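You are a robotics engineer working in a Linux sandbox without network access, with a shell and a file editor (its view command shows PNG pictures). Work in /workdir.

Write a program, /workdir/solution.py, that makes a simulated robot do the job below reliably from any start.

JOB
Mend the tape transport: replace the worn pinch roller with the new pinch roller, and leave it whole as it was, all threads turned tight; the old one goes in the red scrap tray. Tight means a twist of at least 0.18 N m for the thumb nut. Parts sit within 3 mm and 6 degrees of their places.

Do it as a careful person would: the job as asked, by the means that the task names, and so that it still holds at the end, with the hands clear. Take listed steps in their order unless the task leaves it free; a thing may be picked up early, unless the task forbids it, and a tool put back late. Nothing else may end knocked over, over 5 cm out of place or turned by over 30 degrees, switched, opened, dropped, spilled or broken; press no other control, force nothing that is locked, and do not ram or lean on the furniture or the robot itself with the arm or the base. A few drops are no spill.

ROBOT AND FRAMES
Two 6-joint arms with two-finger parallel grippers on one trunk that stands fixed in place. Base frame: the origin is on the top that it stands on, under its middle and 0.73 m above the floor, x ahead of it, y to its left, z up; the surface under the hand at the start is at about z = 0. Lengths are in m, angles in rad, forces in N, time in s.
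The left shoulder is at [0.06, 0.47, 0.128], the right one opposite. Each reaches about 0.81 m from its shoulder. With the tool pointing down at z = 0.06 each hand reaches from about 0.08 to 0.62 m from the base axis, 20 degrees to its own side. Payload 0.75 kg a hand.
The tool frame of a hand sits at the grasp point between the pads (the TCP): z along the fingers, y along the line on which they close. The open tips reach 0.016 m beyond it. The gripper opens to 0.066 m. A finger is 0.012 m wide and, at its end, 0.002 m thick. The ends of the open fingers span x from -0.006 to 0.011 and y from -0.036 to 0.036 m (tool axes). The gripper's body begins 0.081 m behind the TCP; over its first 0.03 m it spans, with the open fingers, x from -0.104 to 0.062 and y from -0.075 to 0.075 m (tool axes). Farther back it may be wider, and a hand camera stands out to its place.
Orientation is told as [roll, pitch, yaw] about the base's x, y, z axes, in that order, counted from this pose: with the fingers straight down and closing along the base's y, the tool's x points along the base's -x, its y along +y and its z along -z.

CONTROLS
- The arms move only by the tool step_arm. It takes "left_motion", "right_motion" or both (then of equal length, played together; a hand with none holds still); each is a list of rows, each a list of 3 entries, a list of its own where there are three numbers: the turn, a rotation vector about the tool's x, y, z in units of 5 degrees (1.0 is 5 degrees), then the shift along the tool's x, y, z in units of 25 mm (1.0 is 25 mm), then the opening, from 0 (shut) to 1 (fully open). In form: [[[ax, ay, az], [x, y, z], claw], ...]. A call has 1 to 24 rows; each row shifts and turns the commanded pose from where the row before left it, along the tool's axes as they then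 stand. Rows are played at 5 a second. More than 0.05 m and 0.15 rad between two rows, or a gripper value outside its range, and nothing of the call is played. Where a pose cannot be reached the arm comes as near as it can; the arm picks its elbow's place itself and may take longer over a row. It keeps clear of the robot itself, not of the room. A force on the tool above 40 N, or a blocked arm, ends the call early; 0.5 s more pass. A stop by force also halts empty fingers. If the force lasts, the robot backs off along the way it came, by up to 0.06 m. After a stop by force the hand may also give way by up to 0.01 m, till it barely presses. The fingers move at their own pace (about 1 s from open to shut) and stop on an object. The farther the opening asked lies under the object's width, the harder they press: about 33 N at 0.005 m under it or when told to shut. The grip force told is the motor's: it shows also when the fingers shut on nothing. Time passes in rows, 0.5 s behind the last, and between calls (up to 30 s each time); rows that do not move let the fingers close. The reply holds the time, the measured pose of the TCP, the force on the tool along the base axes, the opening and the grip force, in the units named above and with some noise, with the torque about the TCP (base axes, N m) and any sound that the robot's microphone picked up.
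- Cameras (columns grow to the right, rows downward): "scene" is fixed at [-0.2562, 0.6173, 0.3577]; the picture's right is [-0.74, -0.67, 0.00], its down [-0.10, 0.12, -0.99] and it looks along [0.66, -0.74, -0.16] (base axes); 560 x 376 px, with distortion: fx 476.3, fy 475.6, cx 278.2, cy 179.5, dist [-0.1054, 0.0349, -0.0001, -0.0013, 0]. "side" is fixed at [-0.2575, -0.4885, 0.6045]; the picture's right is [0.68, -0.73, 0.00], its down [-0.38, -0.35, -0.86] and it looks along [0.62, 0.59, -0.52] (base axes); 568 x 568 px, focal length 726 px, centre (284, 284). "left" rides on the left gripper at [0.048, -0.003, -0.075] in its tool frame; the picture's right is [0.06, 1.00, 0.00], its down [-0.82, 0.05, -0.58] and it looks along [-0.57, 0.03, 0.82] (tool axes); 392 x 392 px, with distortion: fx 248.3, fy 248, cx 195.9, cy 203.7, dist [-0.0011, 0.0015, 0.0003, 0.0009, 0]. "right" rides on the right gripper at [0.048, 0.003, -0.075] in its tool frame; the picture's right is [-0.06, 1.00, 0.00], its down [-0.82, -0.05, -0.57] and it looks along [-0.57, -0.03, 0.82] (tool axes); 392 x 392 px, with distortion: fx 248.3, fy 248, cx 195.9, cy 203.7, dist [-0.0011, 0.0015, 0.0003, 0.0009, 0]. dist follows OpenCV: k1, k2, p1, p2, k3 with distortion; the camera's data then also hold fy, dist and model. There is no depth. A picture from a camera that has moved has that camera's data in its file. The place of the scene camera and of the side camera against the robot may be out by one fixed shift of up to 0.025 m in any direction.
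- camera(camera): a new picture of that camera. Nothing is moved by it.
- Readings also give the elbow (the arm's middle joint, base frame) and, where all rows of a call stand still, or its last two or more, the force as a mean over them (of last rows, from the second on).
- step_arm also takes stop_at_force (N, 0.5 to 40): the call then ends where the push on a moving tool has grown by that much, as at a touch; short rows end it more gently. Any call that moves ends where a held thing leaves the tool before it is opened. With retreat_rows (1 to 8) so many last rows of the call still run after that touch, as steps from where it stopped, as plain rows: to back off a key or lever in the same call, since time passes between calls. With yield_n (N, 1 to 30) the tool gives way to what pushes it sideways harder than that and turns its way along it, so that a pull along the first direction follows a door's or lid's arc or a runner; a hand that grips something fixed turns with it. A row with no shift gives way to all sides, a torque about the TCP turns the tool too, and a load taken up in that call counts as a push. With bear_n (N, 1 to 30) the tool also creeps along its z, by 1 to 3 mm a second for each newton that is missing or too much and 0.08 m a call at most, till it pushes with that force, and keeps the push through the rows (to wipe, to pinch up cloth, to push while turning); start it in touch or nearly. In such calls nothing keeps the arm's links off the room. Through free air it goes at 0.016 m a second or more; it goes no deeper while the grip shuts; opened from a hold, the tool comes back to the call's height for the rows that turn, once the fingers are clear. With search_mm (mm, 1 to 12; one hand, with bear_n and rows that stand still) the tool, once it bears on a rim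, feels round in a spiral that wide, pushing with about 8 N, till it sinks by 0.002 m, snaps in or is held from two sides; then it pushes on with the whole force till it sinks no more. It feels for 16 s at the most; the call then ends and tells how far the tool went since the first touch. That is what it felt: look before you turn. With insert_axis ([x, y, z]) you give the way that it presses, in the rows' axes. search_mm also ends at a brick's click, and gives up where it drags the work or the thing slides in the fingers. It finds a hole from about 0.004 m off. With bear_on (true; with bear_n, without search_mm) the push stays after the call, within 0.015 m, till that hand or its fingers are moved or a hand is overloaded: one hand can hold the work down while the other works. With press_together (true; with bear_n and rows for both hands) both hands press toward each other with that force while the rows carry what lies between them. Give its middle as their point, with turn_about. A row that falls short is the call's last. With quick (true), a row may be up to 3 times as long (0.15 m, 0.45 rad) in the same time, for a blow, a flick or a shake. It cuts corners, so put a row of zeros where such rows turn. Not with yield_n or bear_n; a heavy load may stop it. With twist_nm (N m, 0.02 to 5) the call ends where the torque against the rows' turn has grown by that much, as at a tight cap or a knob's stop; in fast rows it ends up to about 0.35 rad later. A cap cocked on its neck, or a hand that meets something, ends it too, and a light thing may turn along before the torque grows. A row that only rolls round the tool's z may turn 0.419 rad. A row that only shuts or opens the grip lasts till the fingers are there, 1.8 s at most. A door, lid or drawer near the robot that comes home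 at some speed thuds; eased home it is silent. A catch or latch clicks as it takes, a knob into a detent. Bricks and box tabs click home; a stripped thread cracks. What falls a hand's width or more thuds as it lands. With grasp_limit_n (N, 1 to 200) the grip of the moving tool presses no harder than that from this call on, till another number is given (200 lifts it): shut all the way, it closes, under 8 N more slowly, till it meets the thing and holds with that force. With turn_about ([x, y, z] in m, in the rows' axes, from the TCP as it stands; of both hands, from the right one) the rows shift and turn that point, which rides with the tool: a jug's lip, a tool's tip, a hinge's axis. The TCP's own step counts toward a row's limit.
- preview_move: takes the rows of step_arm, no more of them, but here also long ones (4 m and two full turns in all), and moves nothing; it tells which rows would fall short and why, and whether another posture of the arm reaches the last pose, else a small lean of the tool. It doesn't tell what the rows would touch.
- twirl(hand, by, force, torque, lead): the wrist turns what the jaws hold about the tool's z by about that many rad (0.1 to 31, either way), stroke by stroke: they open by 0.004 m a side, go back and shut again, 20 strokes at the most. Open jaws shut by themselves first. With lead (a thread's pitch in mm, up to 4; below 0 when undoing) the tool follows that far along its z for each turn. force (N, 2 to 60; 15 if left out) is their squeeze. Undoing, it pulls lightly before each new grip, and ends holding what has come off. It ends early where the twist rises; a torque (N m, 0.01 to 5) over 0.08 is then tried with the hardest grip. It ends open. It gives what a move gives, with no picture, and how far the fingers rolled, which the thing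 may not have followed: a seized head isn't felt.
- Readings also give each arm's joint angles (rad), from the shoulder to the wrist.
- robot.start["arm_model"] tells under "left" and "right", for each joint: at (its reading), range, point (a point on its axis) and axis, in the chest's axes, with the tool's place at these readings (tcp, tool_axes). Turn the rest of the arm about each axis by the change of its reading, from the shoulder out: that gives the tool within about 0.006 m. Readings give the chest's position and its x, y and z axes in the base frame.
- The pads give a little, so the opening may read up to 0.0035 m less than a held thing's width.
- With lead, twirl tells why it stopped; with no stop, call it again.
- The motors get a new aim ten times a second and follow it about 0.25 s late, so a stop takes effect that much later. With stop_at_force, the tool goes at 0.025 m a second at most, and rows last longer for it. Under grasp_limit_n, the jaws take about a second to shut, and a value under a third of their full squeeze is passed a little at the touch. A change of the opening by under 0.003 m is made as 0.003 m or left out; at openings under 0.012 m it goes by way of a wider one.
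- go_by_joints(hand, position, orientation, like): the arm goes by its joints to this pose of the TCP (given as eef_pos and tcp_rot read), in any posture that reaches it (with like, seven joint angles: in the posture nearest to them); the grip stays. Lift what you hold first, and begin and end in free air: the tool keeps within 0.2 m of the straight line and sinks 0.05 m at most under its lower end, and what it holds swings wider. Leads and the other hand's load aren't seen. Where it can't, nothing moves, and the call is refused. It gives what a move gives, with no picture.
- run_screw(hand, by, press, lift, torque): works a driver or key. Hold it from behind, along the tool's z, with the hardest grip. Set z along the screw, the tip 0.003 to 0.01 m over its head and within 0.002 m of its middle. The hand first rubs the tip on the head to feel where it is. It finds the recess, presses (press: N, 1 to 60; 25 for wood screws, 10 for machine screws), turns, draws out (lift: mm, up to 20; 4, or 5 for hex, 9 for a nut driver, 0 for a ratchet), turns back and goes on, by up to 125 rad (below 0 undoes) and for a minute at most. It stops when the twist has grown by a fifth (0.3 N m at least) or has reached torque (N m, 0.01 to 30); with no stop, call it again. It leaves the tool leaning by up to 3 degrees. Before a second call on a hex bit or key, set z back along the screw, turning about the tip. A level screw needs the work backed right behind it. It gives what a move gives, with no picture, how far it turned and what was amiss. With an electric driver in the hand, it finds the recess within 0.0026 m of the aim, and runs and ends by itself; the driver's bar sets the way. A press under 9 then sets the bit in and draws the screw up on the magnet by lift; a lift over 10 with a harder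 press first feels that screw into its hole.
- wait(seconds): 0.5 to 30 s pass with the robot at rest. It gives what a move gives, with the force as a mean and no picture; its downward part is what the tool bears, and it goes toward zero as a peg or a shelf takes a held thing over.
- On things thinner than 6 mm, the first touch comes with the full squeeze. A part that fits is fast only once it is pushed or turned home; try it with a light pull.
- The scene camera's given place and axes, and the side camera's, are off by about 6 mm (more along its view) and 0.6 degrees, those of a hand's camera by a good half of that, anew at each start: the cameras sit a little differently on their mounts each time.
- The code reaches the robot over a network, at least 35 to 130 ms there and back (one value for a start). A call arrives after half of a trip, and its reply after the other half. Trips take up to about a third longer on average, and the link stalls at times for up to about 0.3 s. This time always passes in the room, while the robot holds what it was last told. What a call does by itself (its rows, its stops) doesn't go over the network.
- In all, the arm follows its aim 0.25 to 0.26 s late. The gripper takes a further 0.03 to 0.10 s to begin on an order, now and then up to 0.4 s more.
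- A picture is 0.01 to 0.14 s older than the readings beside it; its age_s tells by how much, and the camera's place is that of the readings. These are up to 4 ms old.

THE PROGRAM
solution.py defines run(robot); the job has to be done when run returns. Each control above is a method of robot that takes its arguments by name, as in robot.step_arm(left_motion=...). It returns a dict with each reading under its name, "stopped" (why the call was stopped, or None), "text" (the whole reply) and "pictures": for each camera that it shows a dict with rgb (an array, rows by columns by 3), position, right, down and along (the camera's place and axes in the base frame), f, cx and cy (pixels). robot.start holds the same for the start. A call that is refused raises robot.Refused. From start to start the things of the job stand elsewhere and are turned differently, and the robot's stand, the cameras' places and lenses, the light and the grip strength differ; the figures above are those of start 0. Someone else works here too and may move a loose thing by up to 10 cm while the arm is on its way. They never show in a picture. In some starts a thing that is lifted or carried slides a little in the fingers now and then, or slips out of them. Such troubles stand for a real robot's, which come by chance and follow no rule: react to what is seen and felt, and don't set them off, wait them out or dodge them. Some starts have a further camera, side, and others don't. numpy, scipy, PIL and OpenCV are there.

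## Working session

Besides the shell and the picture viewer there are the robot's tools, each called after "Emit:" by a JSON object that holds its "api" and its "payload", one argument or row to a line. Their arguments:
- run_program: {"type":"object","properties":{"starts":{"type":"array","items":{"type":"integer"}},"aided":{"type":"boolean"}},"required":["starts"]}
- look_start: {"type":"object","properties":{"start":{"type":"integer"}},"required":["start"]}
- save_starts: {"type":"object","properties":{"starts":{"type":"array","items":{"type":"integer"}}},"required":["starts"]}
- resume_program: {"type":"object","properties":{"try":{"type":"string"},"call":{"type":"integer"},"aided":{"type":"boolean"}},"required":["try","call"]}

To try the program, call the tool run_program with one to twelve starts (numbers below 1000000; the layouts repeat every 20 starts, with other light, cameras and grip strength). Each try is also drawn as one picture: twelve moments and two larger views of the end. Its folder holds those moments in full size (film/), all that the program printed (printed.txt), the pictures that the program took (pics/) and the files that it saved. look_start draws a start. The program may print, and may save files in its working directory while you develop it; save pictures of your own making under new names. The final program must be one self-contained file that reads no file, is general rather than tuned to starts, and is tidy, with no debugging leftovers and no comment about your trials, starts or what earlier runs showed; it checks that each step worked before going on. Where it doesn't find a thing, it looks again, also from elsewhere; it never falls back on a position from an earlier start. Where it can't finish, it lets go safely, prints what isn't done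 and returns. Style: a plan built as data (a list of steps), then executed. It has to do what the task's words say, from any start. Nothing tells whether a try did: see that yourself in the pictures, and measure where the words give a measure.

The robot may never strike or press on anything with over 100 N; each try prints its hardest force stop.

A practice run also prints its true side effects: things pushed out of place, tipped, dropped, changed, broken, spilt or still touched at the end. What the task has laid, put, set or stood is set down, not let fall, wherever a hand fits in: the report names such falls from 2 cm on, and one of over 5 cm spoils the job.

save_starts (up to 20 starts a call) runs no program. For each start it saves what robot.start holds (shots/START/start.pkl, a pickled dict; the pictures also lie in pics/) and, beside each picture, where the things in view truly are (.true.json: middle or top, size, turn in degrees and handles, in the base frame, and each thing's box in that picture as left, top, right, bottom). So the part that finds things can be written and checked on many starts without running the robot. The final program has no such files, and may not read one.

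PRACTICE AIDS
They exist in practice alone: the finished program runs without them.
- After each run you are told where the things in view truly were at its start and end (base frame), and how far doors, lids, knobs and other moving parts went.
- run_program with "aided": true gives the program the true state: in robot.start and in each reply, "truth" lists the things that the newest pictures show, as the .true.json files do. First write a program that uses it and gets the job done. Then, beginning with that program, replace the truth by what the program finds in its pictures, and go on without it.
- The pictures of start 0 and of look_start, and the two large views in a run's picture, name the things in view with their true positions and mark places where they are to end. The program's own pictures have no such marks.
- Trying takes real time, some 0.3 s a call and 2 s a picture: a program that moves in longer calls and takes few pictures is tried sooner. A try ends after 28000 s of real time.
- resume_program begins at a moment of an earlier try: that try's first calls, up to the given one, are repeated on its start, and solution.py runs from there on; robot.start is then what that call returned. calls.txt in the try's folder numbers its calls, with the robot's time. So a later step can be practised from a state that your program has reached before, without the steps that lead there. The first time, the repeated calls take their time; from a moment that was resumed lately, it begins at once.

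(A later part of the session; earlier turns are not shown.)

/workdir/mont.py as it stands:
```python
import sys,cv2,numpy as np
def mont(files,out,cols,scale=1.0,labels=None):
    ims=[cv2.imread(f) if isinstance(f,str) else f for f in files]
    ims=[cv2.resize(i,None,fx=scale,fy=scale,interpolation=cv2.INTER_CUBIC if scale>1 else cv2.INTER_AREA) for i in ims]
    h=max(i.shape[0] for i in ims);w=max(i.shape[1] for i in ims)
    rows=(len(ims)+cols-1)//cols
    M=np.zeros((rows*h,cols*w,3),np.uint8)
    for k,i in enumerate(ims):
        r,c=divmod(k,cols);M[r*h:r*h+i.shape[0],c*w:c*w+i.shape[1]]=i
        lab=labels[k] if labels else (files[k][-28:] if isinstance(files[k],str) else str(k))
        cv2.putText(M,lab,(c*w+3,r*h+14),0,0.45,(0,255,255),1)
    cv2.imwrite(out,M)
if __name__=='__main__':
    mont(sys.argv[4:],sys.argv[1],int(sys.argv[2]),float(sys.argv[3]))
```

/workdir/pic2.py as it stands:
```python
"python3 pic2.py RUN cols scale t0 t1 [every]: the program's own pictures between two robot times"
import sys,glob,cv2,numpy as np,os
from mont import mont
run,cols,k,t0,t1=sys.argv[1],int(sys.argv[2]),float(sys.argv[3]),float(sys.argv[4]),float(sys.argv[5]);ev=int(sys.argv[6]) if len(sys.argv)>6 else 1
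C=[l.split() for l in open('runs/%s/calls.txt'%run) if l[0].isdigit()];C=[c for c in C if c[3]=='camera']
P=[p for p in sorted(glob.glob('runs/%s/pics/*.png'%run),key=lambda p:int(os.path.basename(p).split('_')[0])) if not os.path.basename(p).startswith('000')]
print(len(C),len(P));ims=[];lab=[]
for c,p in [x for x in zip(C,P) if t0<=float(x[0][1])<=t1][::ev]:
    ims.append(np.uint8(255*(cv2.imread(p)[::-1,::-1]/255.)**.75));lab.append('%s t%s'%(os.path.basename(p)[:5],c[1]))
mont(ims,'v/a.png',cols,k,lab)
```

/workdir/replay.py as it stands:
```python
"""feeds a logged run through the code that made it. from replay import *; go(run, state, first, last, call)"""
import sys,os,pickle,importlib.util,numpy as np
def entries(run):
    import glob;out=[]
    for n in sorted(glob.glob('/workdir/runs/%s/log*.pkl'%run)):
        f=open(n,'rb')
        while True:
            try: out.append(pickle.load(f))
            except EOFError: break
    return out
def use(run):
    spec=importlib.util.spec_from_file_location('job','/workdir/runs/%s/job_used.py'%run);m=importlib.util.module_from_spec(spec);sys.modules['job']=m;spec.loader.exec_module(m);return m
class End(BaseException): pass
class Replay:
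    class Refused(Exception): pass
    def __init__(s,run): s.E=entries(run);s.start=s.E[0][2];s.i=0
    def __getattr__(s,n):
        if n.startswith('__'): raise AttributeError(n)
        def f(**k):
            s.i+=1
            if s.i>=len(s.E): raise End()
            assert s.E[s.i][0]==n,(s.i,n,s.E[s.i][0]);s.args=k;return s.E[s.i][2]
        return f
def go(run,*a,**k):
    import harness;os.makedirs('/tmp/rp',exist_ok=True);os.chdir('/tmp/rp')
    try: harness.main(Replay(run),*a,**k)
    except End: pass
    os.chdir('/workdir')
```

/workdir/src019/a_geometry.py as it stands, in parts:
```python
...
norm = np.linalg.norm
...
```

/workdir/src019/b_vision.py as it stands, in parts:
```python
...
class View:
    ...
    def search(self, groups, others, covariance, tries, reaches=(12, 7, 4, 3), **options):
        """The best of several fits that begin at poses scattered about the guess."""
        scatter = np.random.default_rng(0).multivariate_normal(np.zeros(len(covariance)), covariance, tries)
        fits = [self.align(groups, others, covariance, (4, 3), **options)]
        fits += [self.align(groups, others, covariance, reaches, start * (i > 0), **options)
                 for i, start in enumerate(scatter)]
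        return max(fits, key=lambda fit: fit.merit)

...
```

View /workdir/v/a.png

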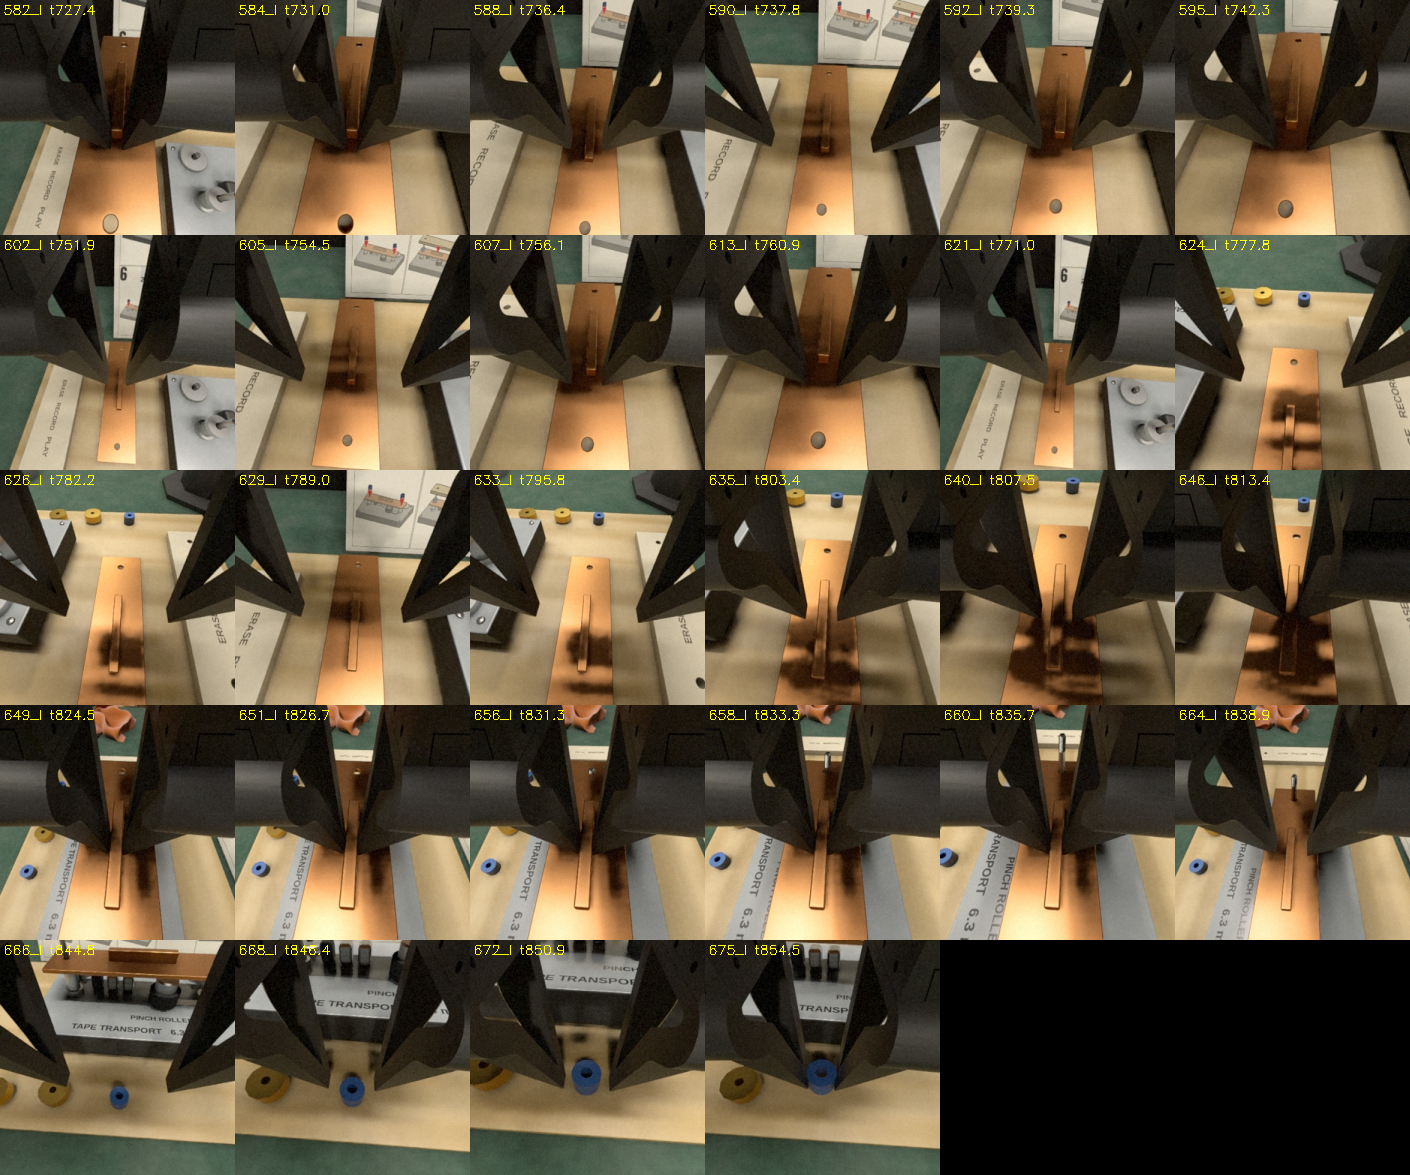

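```bash
cd /workdir; python3 pic2.py 019_start104 5 0.7 702 728; cp v/a.png v/b.png;  python3 pic2.py 019_start104 6 0.55 345 395; cat src/b_vision.py | sed -n 1,150p
```

```text
221 221
221 221
# ---------------------------------------------------------------- pictures

TIP = 0.0164
STILL = spread(1e-6, 1e-6)


class Fingers(Body):
    """The edges near both fingertips, each with the dark finger on its left."""

    def __init__(self, opening):
        super().__init__("fingers", [Disc(0, 0, 0, 0, 0)])
        lines = []
        for side in (-1, 1):
            y = side * opening / 2
            for start, way, steps, sense in (
                    ((0.0086, y, TIP), (-1, 0, 0), np.linspace(0.002, 0.0075, 8), 1),
                    ((-0.00086, y, TIP), (-0.2255, side * 0.03, -1), np.linspace(0.002, 0.016, 10), 1),
                    ((0.0086, y + side * 0.0033, TIP), (0.253, side * 0.251, -1), np.linspace(0.002, 0.012, 10), -1)):
                lines.append(np.c_[start + np.outer(steps, way), np.tile(way, (len(steps), 1)) * -side * sense])
        self.lines = np.vstack(lines)

    def edges(self, eye, frame):
        return self.lines


class Fit:
    """Poses fitted to a picture: the camera's first, then one for each group of bodies."""

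    def __init__(self, frames, covariance, surprise, pixels, hits, owners):
        self.frames, self.covariance = frames, covariance
        self.pixels, self.hits, self.owners = pixels, hits, owners
        self.support = hits.sum() / max(len(hits), 1)
        self.merit = 2 * hits.sum() - len(hits) - surprise

    def shows(self, support):
        """Whether this share of the edges is there, and enough of them are in view."""
        return self.support > support and self.hits.sum() >= 38 * support


class View:
    """One picture of a hand camera, whose pose in the base frame is `camera`."""

    def __init__(self, picture):
        self.rgb = picture["rgb"]
        self.image = cv2.GaussianBlur(self.rgb.astype(np.float32), (0, 0), 0.7)
        self.focal = np.array([picture["f"], picture.get("fy", picture["f"])])
        self.centre = np.array([picture["cx"], picture["cy"]])
        self.dist = np.array(picture.get("dist", np.zeros(5)), float)
        axes = np.array([picture["right"], picture["down"], picture["along"]]).T
        self.camera = pose(picture["position"], turn(turn_vector(axes)))
        self.free = np.ones(self.rgb.shape[:2], bool)

    def project(self, points, camera=None):
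        seen = carry(inv(self.camera if camera is None else camera), points)
        x, y = (seen[..., i] / np.maximum(seen[..., 2], 1e-3) for i in (0, 1))
        k1, k2, p1, p2, k3 = self.dist
        r2 = np.minimum(x * x + y * y, 4)
        gain = 1 + r2 * (k1 + r2 * (k2 + r2 * k3))
        pixels = np.stack([x * gain + 2 * p1 * x * y + p2 * (r2 + 2 * x * x),
                           y * gain + 2 * p2 * x * y + p1 * (r2 + 2 * y * y)], -1)
        return np.clip(self.centre + self.focal * pixels, -3000, 3000)

    def shows(self, pixels):
        height, width = self.free.shape
        u, v = pixels[..., 0], pixels[..., 1]
        inside = (u > 2) & (v > 2) & (u < width - 3) & (v < height - 3)
        return inside & self.free[np.where(inside, v, 0).astype(int), np.where(inside, u, 0).astype(int)]

    def sample(self, pixels):
        pixels = np.asarray(pixels, np.float32)
        return cv2.remap(self.image, pixels[..., 0], pixels[..., 1], cv2.INTER_LINEAR,
                         borderMode=cv2.BORDER_REPLICATE)

    def hide_fingers(self, mount, opening):
        covered = np.zeros(self.free.shape, np.uint8)
        finger = [(0.0095, 0, TIP), (-0.001, 0, TIP), (0.009, 0.002, TIP), (-0.001, 0.002, TIP),
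                  (-0.021, 0.001, -0.06), (-0.021, 0.022, -0.06), (0.023, 0.002, -0.04), (0.023, 0.017, -0.04)]
        knuckle = [(x, y, z) for x, z in ((0.02, -0.034), (0.033, -0.044), (0.03, -0.052), (0.0, -0.06))
                   for y in (0.002, 0.03)] + [(-0.015, 0.05, -0.068)]
        for side in (-1, 1):
            for corners in (finger, knuckle):
                outline = self.project((np.array(corners) + (0, opening / 2, 0)) * (1, side, 1), mount)
                cv2.fillConvexPoly(covered, cv2.convexHull(outline.astype(np.int32)), 1)
        self.free = cv2.dilate(covered, np.ones((7, 7))) == 0

    def crossings(self, pixels, normals, reach, dark_to_light=False):
        """Offsets and strengths of the colour steps along each normal."""
        offsets = np.arange(-reach - 1.5, reach + 1.6, 0.5)
        along = normals[:, ::-1] * (-1, 1)
        line = pixels[:, None] + offsets[:, None] * normals[:, None]
        profile = sum(self.sample(line + t * along[:, None]) for t in (-1.5, 0, 1.5)) / 3
        change = profile[:, 4:] - profile[:, :-4]
        grey = change.mean(2)
        if dark_to_light:
            size = np.maximum(grey, 0)
        else:
            size = np.sqrt(grey ** 2 + 1.5 * ((change - grey[..., None]) ** 2).sum(2))
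        before, here, after = size[:, :-2], size[:, 1:-1], size[:, 2:]
        strength = here / (2 * np.sqrt(profile[:, 3:-3].mean(2) + 6))
        strength *= (here >= before) & (here > after) & (strength > 0.3)
        fine = np.clip(0.25 * (before - after) / np.minimum(before - 2 * here + after, -1e-6), -0.5, 0.5)
        return offsets[3:-3] + fine, np.minimum(strength, 1.5)

    def outline(self, groups, others, frames):
        """The edges that the picture should show, and the number of the group that each belongs to."""
        eye = frames[0][:3, 3]
        placed = [(owner, body, frames[owner] @ inv(group[0].frame) @ body.frame)
                  for owner, group in enumerate(groups, 1) for body in group]
        edges = [body.edges(eye, frame) for _, body, frame in placed]
        owners = np.repeat([owner for owner, _, _ in placed], [len(found) for found in edges])
        edges = np.vstack(edges)
        seen = self.shows(self.project(edges[:, :3], frames[0]))
        for _, body, frame in placed + [(0, body, body.frame) for body in others]:
            seen[seen] = ~body.hides(eye, edges[seen, :3], frame)
        return edges[seen], owners[seen]

    def align(self, groups, others, covariance, reaches, start=0.0, **options):
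        """Shifts the camera and each group of bodies until their edges lie on the picture's."""
        def shifted():
            return [nudged(frame, change) for frame, change in zip(guess, drift.reshape(-1, 6))]

        guess = [self.camera] + [group[0].frame for group in groups]
        prior, drift = inv(covariance), np.zeros(len(covariance)) + start
        for reach in reaches:
            frames = shifted()
            edges, owners = self.outline(groups, others, frames)
            if len(edges) < 8:
                return Fit(guess, covariance, 0, np.zeros((0, 2)), np.zeros(0, bool), np.zeros(0, int))
            points = edges[:, :3]
            pixels = self.project(points, frames[0])
            along = self.project(points + 1e-5 * edges[:, 3:], frames[0]) - pixels
            normals = along[:, ::-1] * (1, -1) / (norm(along, axis=1, keepdims=True) + 1e-12)
            offsets, strength = self.crossings(pixels, normals, reach, **options)
            pull = np.stack([((self.project(points + 1e-5 * e, frames[0]) - pixels) * normals).sum(1) / 1e-5
                             for e in np.eye(3)], 1)
            signs = [-1] + [(owners == i)[:, None] for i in range(1, len(frames))]
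            slope = np.hstack([sign * np.c_[pull, np.cross(points - frame[:3, 3], pull)]
                               for sign, frame in zip(signs, frames)])
            change = np.zeros(len(drift))
            for scale in np.geomspace(0.6 * reach, max(0.7, reach / 6), 6):
                weights = strength * np.exp(-0.5 * ((offsets - (slope @ change)[:, None]) / scale) ** 2)
                total = weights.sum(1)
                aim = (weights * offsets).sum(1) / (total + 1e-9)
                trust = total / (total + 0.15) / max(scale, 1.2) ** 2
                information = slope.T @ (trust[:, None] * slope) + prior
                change = np.linalg.solve(information, slope.T @ (trust * aim) - prior @ drift)
            drift = drift + change
        return Fit(shifted(), inv(information), drift @ prior @ drift,
                   pixels + normals * (slope @ change)[:, None], total > 0.2, owners)
```

View /workdir/v/b.png

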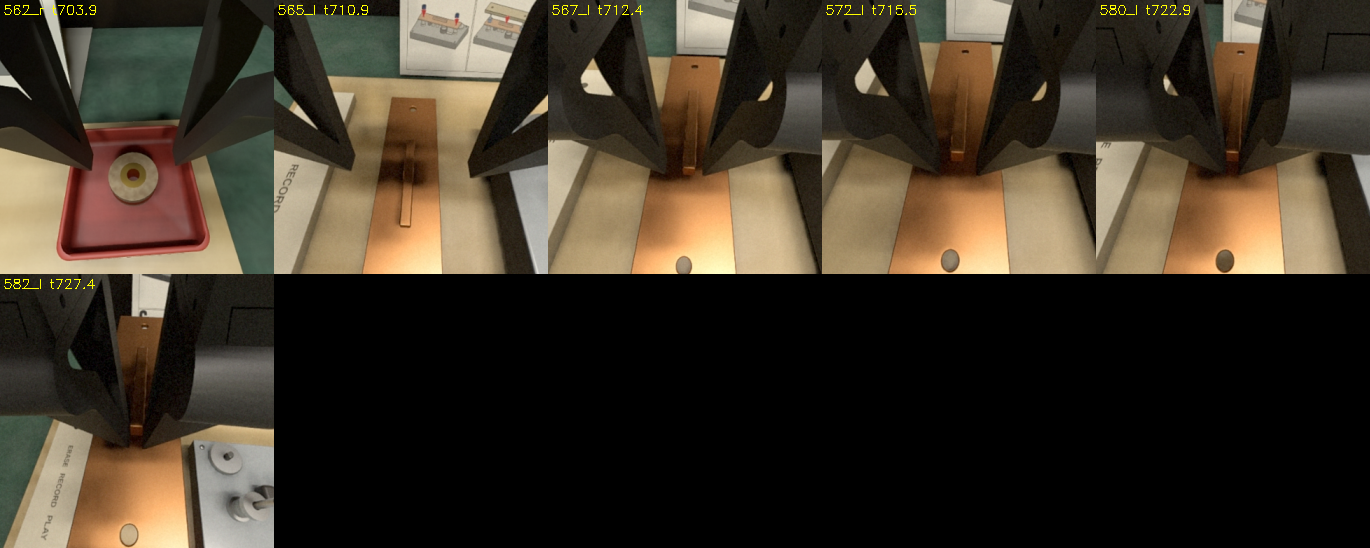

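View /workdir/v/a.png

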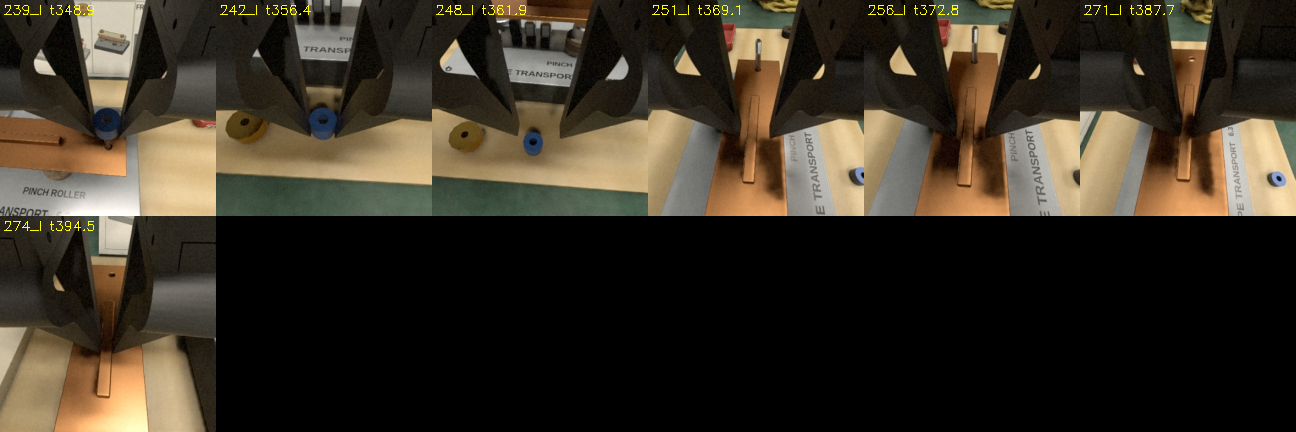

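```bash
cd /workdir; python3 pic2.py 019_start109 8 0.42 700 830; cp v/a.png v/b.png; python3 pic2.py 019_start111 8 0.42 745 850; sed -n 150,217p src/b_vision.py; sed -n '/^class Box/,/^class Rim/p' src/a_geometry.py
```

```text
213 213
186 186

    def search(self, groups, others, covariance, tries, reaches=(12, 7, 4, 3), **options):
        """The best of several fits that begin at poses scattered about the guess."""
        scatter = np.random.default_rng(0).multivariate_normal(np.zeros(len(covariance)), covariance, tries)
        fits = [self.align(groups, others, covariance, (4, 3), **options)]
        fits += [self.align(groups, others, covariance, reaches, start * (i > 0), **options)
                 for i, start in enumerate(scatter)]
        return max(fits, key=lambda fit: fit.merit)

    def locate(self, body, others, doubt, tries=1, reaches=(7, 4, 3)):
        """Fits one body while the camera stays."""
        return self.search([[body]], others, block_diag(STILL, doubt), tries, reaches)

    def edge_map(self, pixels, blur):
        """The edges on a grid of pixels, as complex numbers at twice their normals' angles."""
        image = self.sample(pixels)
        change = np.gradient(image, axis=0) + 1j * np.gradient(image, axis=1)
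        grey = change.mean(2)
        field = grey ** 2 + 1.5 * ((change - grey[..., None]) ** 2).sum(2)
        strength = np.clip(np.sqrt(np.abs(field) / (image.mean(2) + 6)) - 0.15, 0, 0.6)
        field *= strength * self.shows(pixels) / (np.abs(field) + 1e-9)
        return cv2.GaussianBlur(field.real, (0, 0), blur) + 1j * cv2.GaussianBlur(field.imag, (0, 0), blur)

    def sweep(self, faces, centre, span, yaws, cell, blur):
        """Places (x, y, yaw) near the centre where the top faces, as (shape, height), match; best first."""
        axis = np.arange(-span, span, cell)
        grid = np.stack(np.meshgrid(centre[0] + axis, centre[1] + axis, indexing="ij"), -1)
        scores = np.zeros((len(yaws), len(axis), len(axis)))
        for shape, height in faces:
            field = self.edge_map(self.project(np.dstack([grid, np.full(grid.shape[:2], height)])), blur)
            rim = shape.edges(np.r_[shape.middle, 1.0])
            half = int(norm(rim[:, :2], axis=1).max() / cell) + 2
            for score, yaw in zip(scores, yaws):
                spots, ways = (np.exp(1j * yaw) * (rim[:, i] + 1j * rim[:, i + 1]) for i in (0, 3))
                stencil = np.zeros((2 * half + 1, 2 * half + 1), complex)
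                cells = [half - np.round(part / cell).astype(int) for part in (spots.real, spots.imag)]
                np.add.at(stencil, tuple(cells), -np.conj(ways) ** 2)
                score += fftconvolve(field, stencil, "same").real
        peaks = np.argwhere((scores == maximum_filter(scores, (3, 9, 9))) & (scores > 0.25 * scores.max()))
        peaks = peaks[np.argsort(-scores[tuple(peaks.T)])]
        return [(*grid[i, j], yaws[k]) for k, i, j in peaks[:40]]

    def scan(self, body, frames, span):
        """Shifts each pose on the level, within the span, to where the body's outline matches. Best first."""
        eye, size = self.camera[:3, 3], self.free.shape[::-1]
        field = self.edge_map(np.dstack(np.indices(size)), 1.2)
        axis = np.arange(-span, span, 0.002)
        shifts = np.stack(np.meshgrid(axis, axis, 0.0), -1).reshape(-1, 3)
        found = []
        for frame in frames:
            edges = body.edges(eye, frame)
            edges = edges[~body.hides(eye, edges[:, :3], frame)]
            points = edges[:, :3]
            ways = (self.project(points + 1e-5 * edges[:, 3:]) - self.project(points)) @ (1, 1j)
            u, v = np.clip(self.project(points + shifts[:, None]).round(), 0, np.subtract(size, 1)).astype(int).T
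            scores = (-np.exp(-2j * np.angle(ways)) @ field[u, v]).real / np.sqrt(len(points))
            found.append((scores.max(), nudged(frame, np.r_[shifts[scores.argmax()], 0, 0, 0])))
        return [frame for score, frame in sorted(found, key=lambda pair: -pair[0]) if score > 0]

    def colour(self, points, others):
        """Median colour of those points that can be seen, or None."""
        pixels = self.project(points)
        seen = self.shows(pixels)
        for body in others:
            seen &= ~body.hides(self.camera[:3, 3], points, body.frame)
        return np.median(self.sample(pixels[seen][None])[0], 0) if seen.sum() > 5 else None


class Box:
    def __init__(self, x, y, size_x, size_y, foot, top, step=0.005, drawn=True):
        self.low = np.array([x - size_x / 2, y - size_y / 2, foot])
        self.high = np.array([x + size_x / 2, y + size_y / 2, top])
        self.middle, self.radius = np.array([x, y]), np.hypot(size_x, size_y) / 2
        self.foot, self.top, self.step, self.drawn = foot, top, step, drawn

    def edges(self, eye):
        """Points and directions along the edges that face the eye. A side seen edge-on does not count."""
        margin = np.array([1, 1, 0]) * 0.014 * (eye[2] - self.top) ** 2 / (self.top - self.foot)
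        ends, facing = (self.low, self.high), (eye < self.low - margin, eye > self.high + margin)
        found = [np.zeros((0, 6))]
        for along, b, c in ((0, 1, 2), (1, 0, 2), (2, 0, 1)):
            count = max(1 if along == 2 else 5, int((self.high - self.low)[along] / self.step))
            for i, j in ((0, 0), (0, 1), (1, 0), (1, 1)):
                if facing[i][b] or facing[j][c]:
                    line = np.zeros((count, 6))
                    line[:, :3] = self.low + np.outer((np.arange(count) + 0.5) / count, self.high - self.low)
                    line[:, b], line[:, c], line[:, 3 + along] = ends[i][b], ends[j][c], 1
                    found.append(line)
        return np.vstack(found)

    def hides(self, eye, points):
        ray = points - eye + 1e-9
        a, b = (self.low - eye) / ray, (self.high - eye) / ray
        enter, leave = np.minimum(a, b).max(1), np.maximum(a, b).min(1)
        return (enter < leave) & (enter < 0.997) & (leave > 0)

    def distance(self, points):
        return np.maximum(self.low - points, points - self.high).max(1)


class Rim(Box):
```

View /workdir/v/b.png

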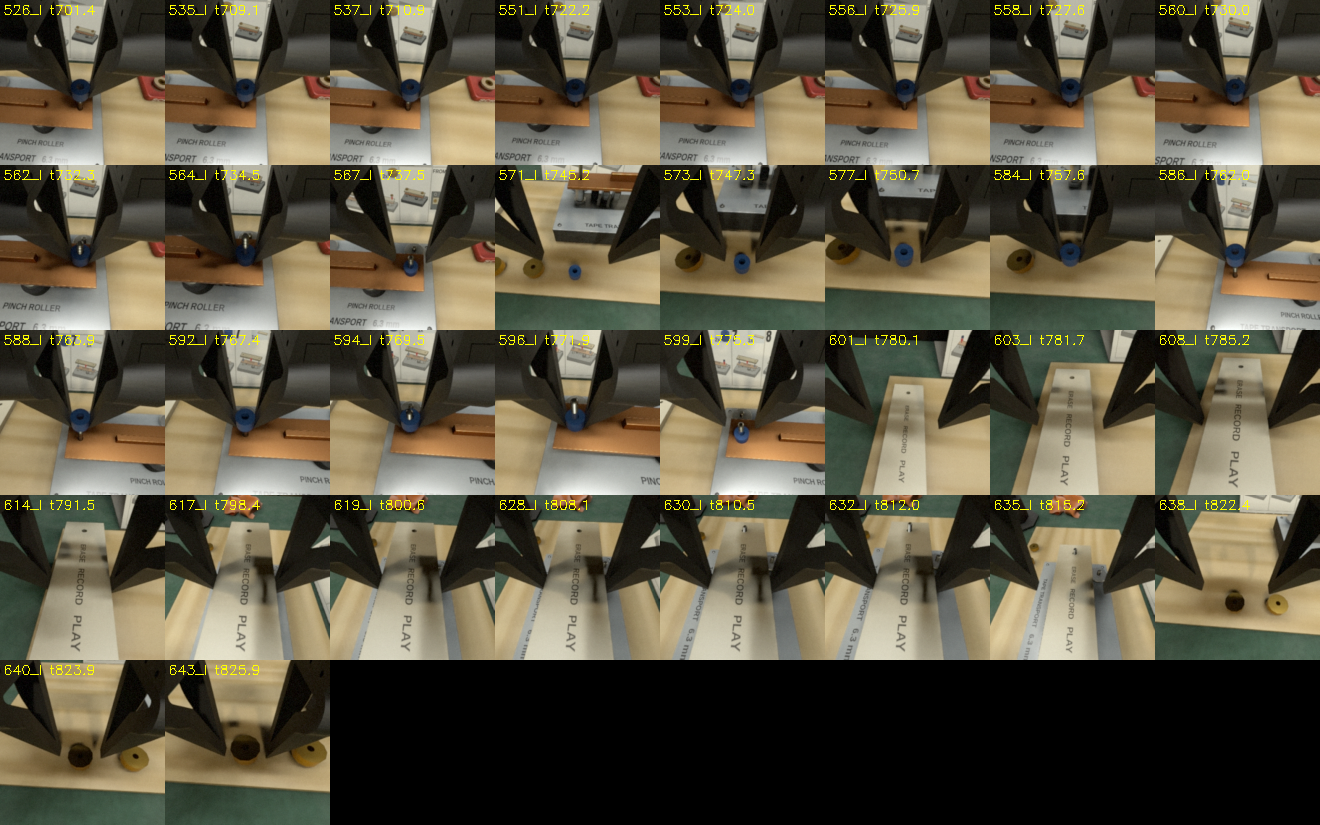

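View /workdir/v/a.png

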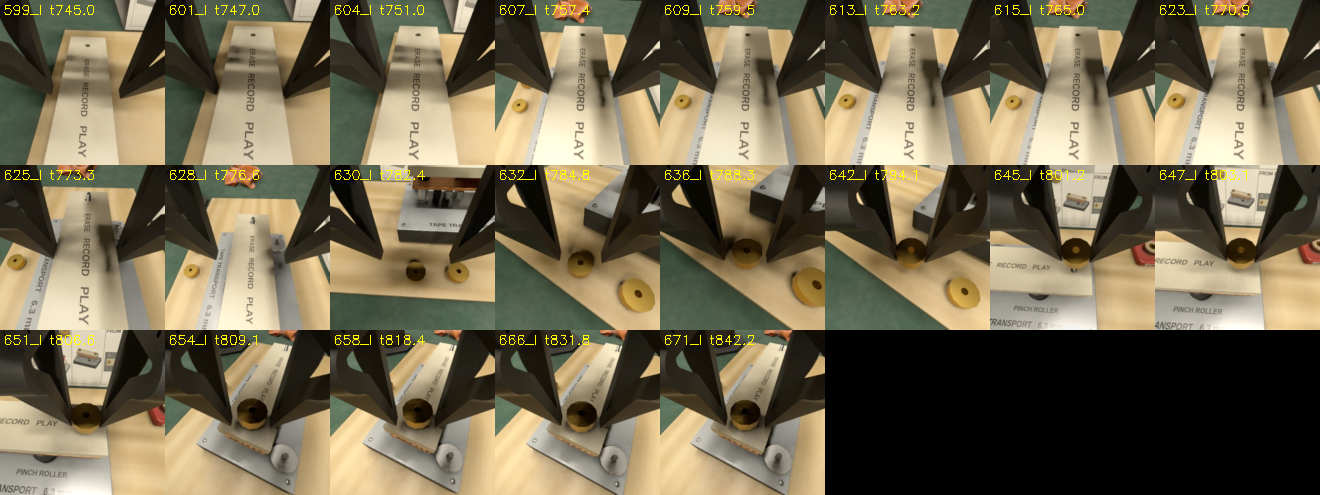

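```bash
cd /workdir; python3 pic2.py 019_start109 8 0.42 590 680; cp v/a.png v/b.png; python3 pic2.py 019_start111 8 0.42 690 745; python3 -c "
import cv2,numpy as np
a,b=cv2.imread('v/b.png'),cv2.imread('v/a.png');w=max(a.shape[1],b.shape[1]);cv2.imwrite('v/a.png',np.vstack([np.pad(x,((0,6),(0,w-x.shape[1]),(0,0))) for x in(a,b)]))"; grep -B6 -h "slipped out" runs/017_start{61,79}/log.txt | cut -c1-170
```

```text
213 213
186 186
c501 t729      look l sup 0.91 b5 d5/6   tool [ 18.1 186.5  30.3] w0.58 deck [-1.6  0.8] -0.7 (334 90 foot 9 yaw -91 tilt 0)
c501 t729     close_on L shield
c502 t730      touch True tool [ 17.9 186.7  29.7] F 4.5 -5.2 11.3 open 7.5
c502 t730     lift L shield False
c503 t733       !! stopped in row 8 (left hand): the held thing left the tool; the commanded pose is now the measured one
c503 t733      write_off shield
c503 t733      TROUBLE the shield slipped out of the fingers
--
c374 t573     lift L shield False
c376 t576      look l sup 1.00 b2 d10/10   tool [ 14.8 190.7  53.9] w0.50 deck [-0.6  0.2] -0.4 (335 90 foot 9 yaw -90 tilt 0)
c376 t576      held shield True sup 0.96/53 local [ 1.4 -0.1 22.3] tilt 0.3 at [ 13.2 190.8  31.6] 0.8 open 7.4 (349 281 foot 31 yaw 0 tilt 0)
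c376 t576  enter L shield
c377 t580    !! stopped in row 18 (left hand): the held thing left the tool; the commanded pose is now the measured one
c377 t580   write_off shield
c377 t580   TROUBLE the shield slipped out of the fingers
```

View /workdir/v/a.png

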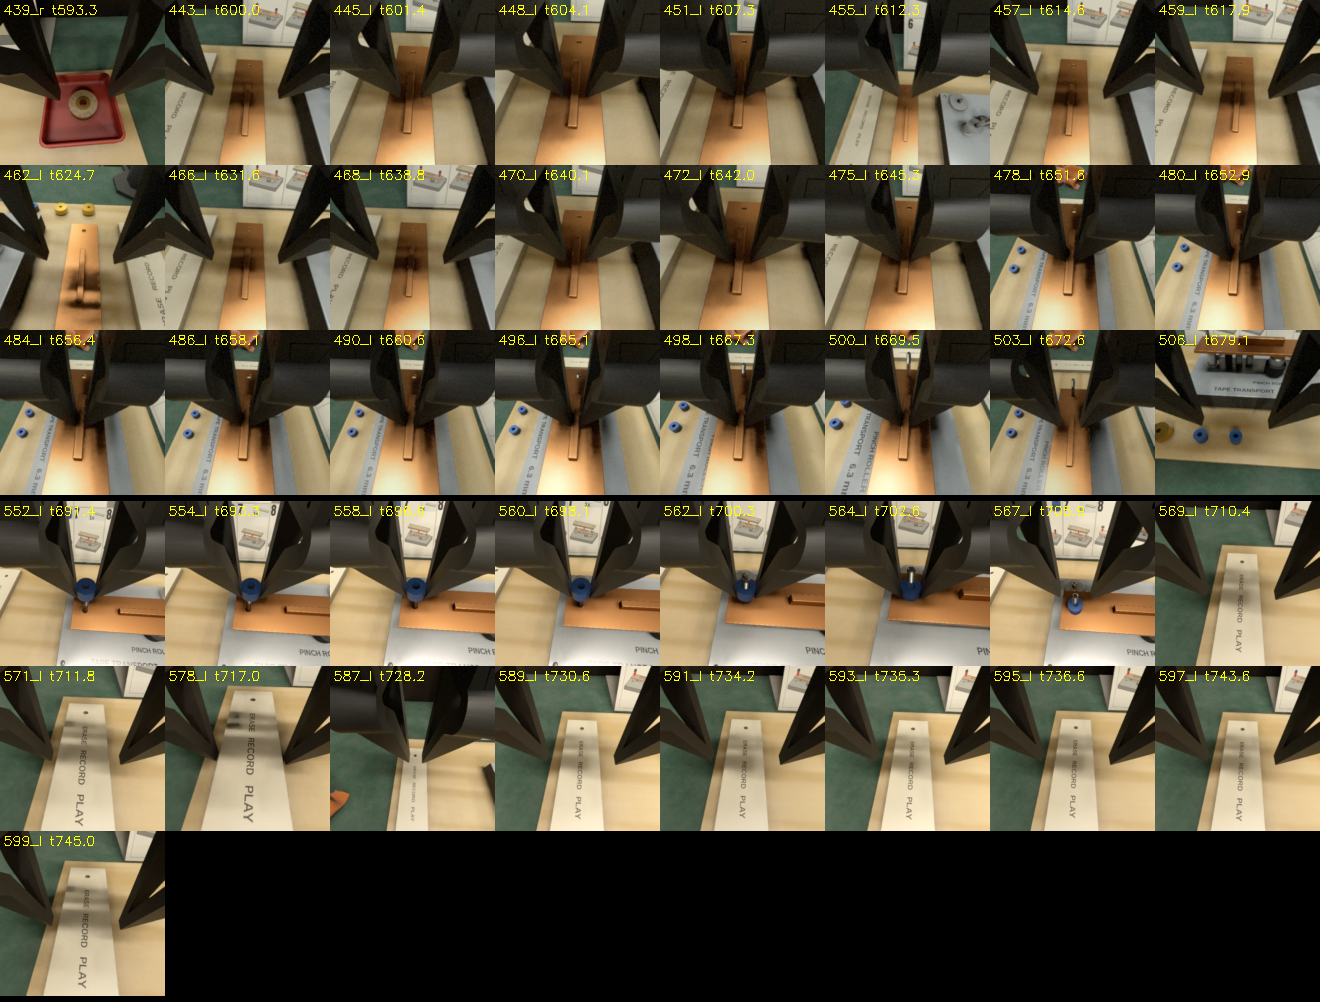

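```bash
cd /workdir; cat > an_tight6.py <<'E'
import sys,re,glob,numpy as np
from replay import entries
for f in sorted(glob.glob('runs/01[57]*/log.txt')):
    run=f.split('/')[1];L=open(f).read().split('\n')
    if not any('clear_hands' in l for l in L): continue
    E=entries(run);st=[(int(l.split()[0][1:]),l) for l in L if '=== STEP' in l]
    looks={int(l.split()[0][1:]):l for l in L if ' look ' in l}
    for i,(c0,l) in enumerate(st):
        if 'start_nut' not in l: continue
        tot=0;last=None;G=[];cur=None;lk=None
        for c in range(c0,st[i+2][0]):
            n,a,r=E[c]
            if n=='camera': lk=looks.get(c,lk);continue
            h='left' if 'left_motion' in a else 'right';p=np.array(r[h+'_eef_pos'])
            t=min([t for t in r['truth'] if t['name']=='thumb nut'] or [dict(centre=[0,0,0])],key=lambda t:np.linalg.norm(np.array(t['centre'])-p))
            if t['centre'][2]>.128 or t['centre'][2]<.1: last=None;continue
            roll=np.degrees(r[h+'_joint angles'][6]);w=r[h+'_gripper_width']
            if last is not None:
                d=t['yaw']-last;e=(roll-lr) if w<.03 else 0;d+=360*round((e-d)/360);tot+=d
            last=t['yaw'];lr=roll
            if w<.03:
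                if cur is None: cur=[];G.append((lk,cur))
                cur.append((-tot-2160,r[h+'_torque'][2],*r[h+'_contact_force'],w,p[2]))
            else: cur=None
        for lk,g in G:
            g=np.array(g);z=g[g[:,0]>3]
            if len(z)<2: continue
            state='LOW ' if g[-1,0]-max(g[0,0],0)>22 else 'ramp' if g[-1,0]-g[0,0]>2 else 'stop'
            if state=='stop': continue
            print(run[4:],l.split()[-2][0],state,'%d..%d'%(g[0,0],g[-1,0]),'F',*np.round(z[:,2:5].mean(0)).astype(int),'w%.1f'%(z[:,5].mean()*1e3),'tool',*re.search(r'tool \[(.*?)\]',lk)[1].split(),'dz %.1f'%((z[:,6].mean()-g[0,6])*1e3))
E
python3 an_tight6.py; for s in 100 101 102 103 104 105 106 107 108 109 110 111; do awk '{printf "%s", ($4=="camera"?"C":($2-p>3?"L":".")); p=$2} END{print ""}' runs/019_start$s/calls.txt | python3 -c "
import sys,re
s=sys.stdin.read().strip();m=[x for x in re.finditer(r'(?:C\.*L\.?L){3,}((?:C\.+)+)CL',s)][-2:]
print($s,[[len(y) for y in x[1].split('C')[1:]] for x in m])"; done
```

```text
start26 r LOW  -34..61 F 1 -1 9 w26.2 tool -2.9 -79.7 131.7 dz -0.3
start26 l ramp -88..11 F -7 8 1 w26.1 tool 1.4 80.2 129.8 dz -0.6
start28 r LOW  -71..26 F 1 0 -4 w26.2 tool -0.5 -82. 130.6 dz 0.2
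start28 r ramp 26..31 F -2 2 2 w26.2 tool 1.2 -82.9 130. dz -0.0
start28 l ramp -81..11 F 0 2 3 w26.0 tool 1.5 80.6 133.8 dz -0.5
start28 l ramp 11..15 F -9 6 0 w26.2 tool 1.8 78.3 131.1 dz -0.0
start29 r ramp -69..13 F -4 6 -5 w26.0 tool -2.8 -80.5 129.5 dz 0.0
start29 l ramp -114..16 F 6 -5 -1 w26.8 tool -4.4 82.3 131.1 dz -0.2
start29 l ramp 16..27 F -4 3 4 w26.3 tool 1.8 79.3 130.9 dz -0.2
start33 r ramp -89..8 F -4 8 -4 w26.4 tool 1. -81.5 131.3 dz 0.0
start33 r ramp 8..14 F 1 -2 0 w26.4 tool 0.7 -83.7 129.9 dz 0.0
start33 l ramp -90..6 F -4 3 -3 w26.2 tool 0.3 84.1 130.9 dz -0.1
start33 l ramp 6..12 F -7 6 0 w26.3 tool -0.9 81.7 129.8 dz 0.0
start36 r ramp -80..8 F -6 8 -5 w26.0 tool -2.7 -82.6 129.8 dz 0.0
start36 r ramp 8..15 F -3 4 4 w26.3 tool 1.3 -84.9 128.6 dz -0.1
start36 l ramp -80..9 F -1 2 -1 w26.0 tool -2.5 82.4 131.2 dz 0.1
start36 l ramp 9..13 F -3 4 1 w26.3 tool 1. 79.7 128.7 dz -0.0
start61 r ramp -71..15 F -2 3 -3 w26.1 tool -1.2 -83.1 130.6 dz 0.1
start61 l ramp -93..7 F -2 6 -6 w26.1 tool -1.9 81. 130.5 dz -0.0
start61 l ramp 7..14 F -9 9 0 w26.4 tool 0.6 80.6 130.6 dz 0.1
start62 l ramp -76..11 F 0 2 -4 w26.2 tool -1. 82.9 132.5 dz -0.3
start63 r ramp -87..21 F -9 15 -6 w26.1 tool -4. -81.9 128.8 dz -0.3
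start63 r ramp 21..33 F 1 -3 8 w26.2 tool 0.2 -84.9 130.3 dz -0.1
start63 l ramp -84..12 F -2 5 -2 w26.1 tool -1.2 83.5 129.2 dz -0.2
start63 l ramp 12..30 F -4 3 3 w26.2 tool 0.7 79.2 132.3 dz 0.0
start64 r ramp -69..6 F -1 -1 3 w26.2 tool 1.6 -81.2 128.6 dz -0.3
start64 r ramp 6..16 F 6 -8 0 w26.2 tool -0.1 -82.2 129. dz 0.0
start64 l ramp -7..13 F -7 5 2 w26.2 tool 0.8 81. 129.7 dz -0.1
start65 r LOW  -46..222 F 1 0 3 w26.1 tool -2.9 -80.2 128.7 dz -0.4
start65 l ramp -75..11 F -3 3 2 w26.0 tool -0.4 79.2 130.8 dz -0.5
start65 l ramp 11..15 F 6 -3 -1 w26.3 tool -1.6 82.6 130.3 dz 0.2
start67 r ramp -157..6 F 0 -4 6 w26.0 tool 3.2 -82.5 130.6 dz -0.7
start67 r LOW  6..31 F 1 -1 8 w26.2 tool -2.1 -80. 132.7 dz -0.0
start67 l ramp -82..12 F 1 -1 1 w26.0 tool 1. 83. 131.8 dz -0.2
start67 l ramp 12..16 F -4 3 4 w26.4 tool -0.6 81.9 128.6 dz -0.1
start71 r LOW  -103..27 F 0 0 -3 w25.9 tool -0.3 -81.7 130.5 dz -0.1
start71 r ramp 27..30 F -1 1 5 w26.3 tool 0.9 -82.7 130.2 dz 0.0
start71 l ramp -71..9 F -2 0 0 w25.9 tool 0.1 83.4 130.5 dz 0.0
start71 l ramp 9..15 F -3 3 3 w26.3 tool -1.9 79. 129.8 dz 0.0
start73 r ramp -80..7 F -4 5 -3 w26.2 tool -2.5 -81.9 128.7 dz 0.0
start73 r ramp 7..12 F 0 0 7 w26.2 tool -1.1 -84.5 130. dz 0.0
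start73 l ramp -75..6 F 0 1 -2 w26.2 tool -3. 82. 131.4 dz -0.1
start73 l ramp 6..12 F -7 7 0 w26.2 tool 1.3 80.1 130.1 dz -0.2
start76 r ramp -67..21 F 8 -14 2 w26.1 tool -1.1 -79.5 131.3 dz 0.2
start76 r ramp 22..29 F -1 3 3 w26.1 tool -0.9 -82.5 129.2 dz -0.0
start76 l ramp -80..8 F 1 -2 5 w26.1 tool 1.8 83.1 130.6 dz -0.3
start76 l ramp 8..12 F 4 -6 0 w26.2 tool -1.2 83.4 131.2 dz 0.0
start77 r ramp -95..16 F -12 17 -4 w26.4 tool 1.3 -81.2 132. dz -0.3
start77 r ramp 16..27 F -6 11 2 w26.4 tool 0.1 -79.8 131.7 dz -0.0
start77 l ramp -177..9 F -3 5 -8 w26.0 tool -0.1 83.5 131.1 dz -0.3
start77 l ramp 9..25 F -3 5 3 w26.6 tool 0.3 81.4 130.9 dz -0.0
start77 l ramp 25..29 F 4 -4 0 w26.0 tool -0.7 83.8 129.7 dz 0.0
start78 l ramp -68..11 F 4 -3 -1 w26.2 tool 0.6 83.4 130.7 dz 0.0
100 [[10, 23, 14, 24, 7, 9], [17, 12]]
101 [[21, 8], [23, 9]]
102 [[21, 11]]
103 [[18, 9], [23, 10]]
104 [[19, 16]]
105 [[24, 13]]
106 [[20, 10], [18, 11]]
107 [[3], [23, 3, 14]]
108 [[19, 15], [19, 13]]
109 [[19, 8]]
110 []
111 [[18, 10]]
```

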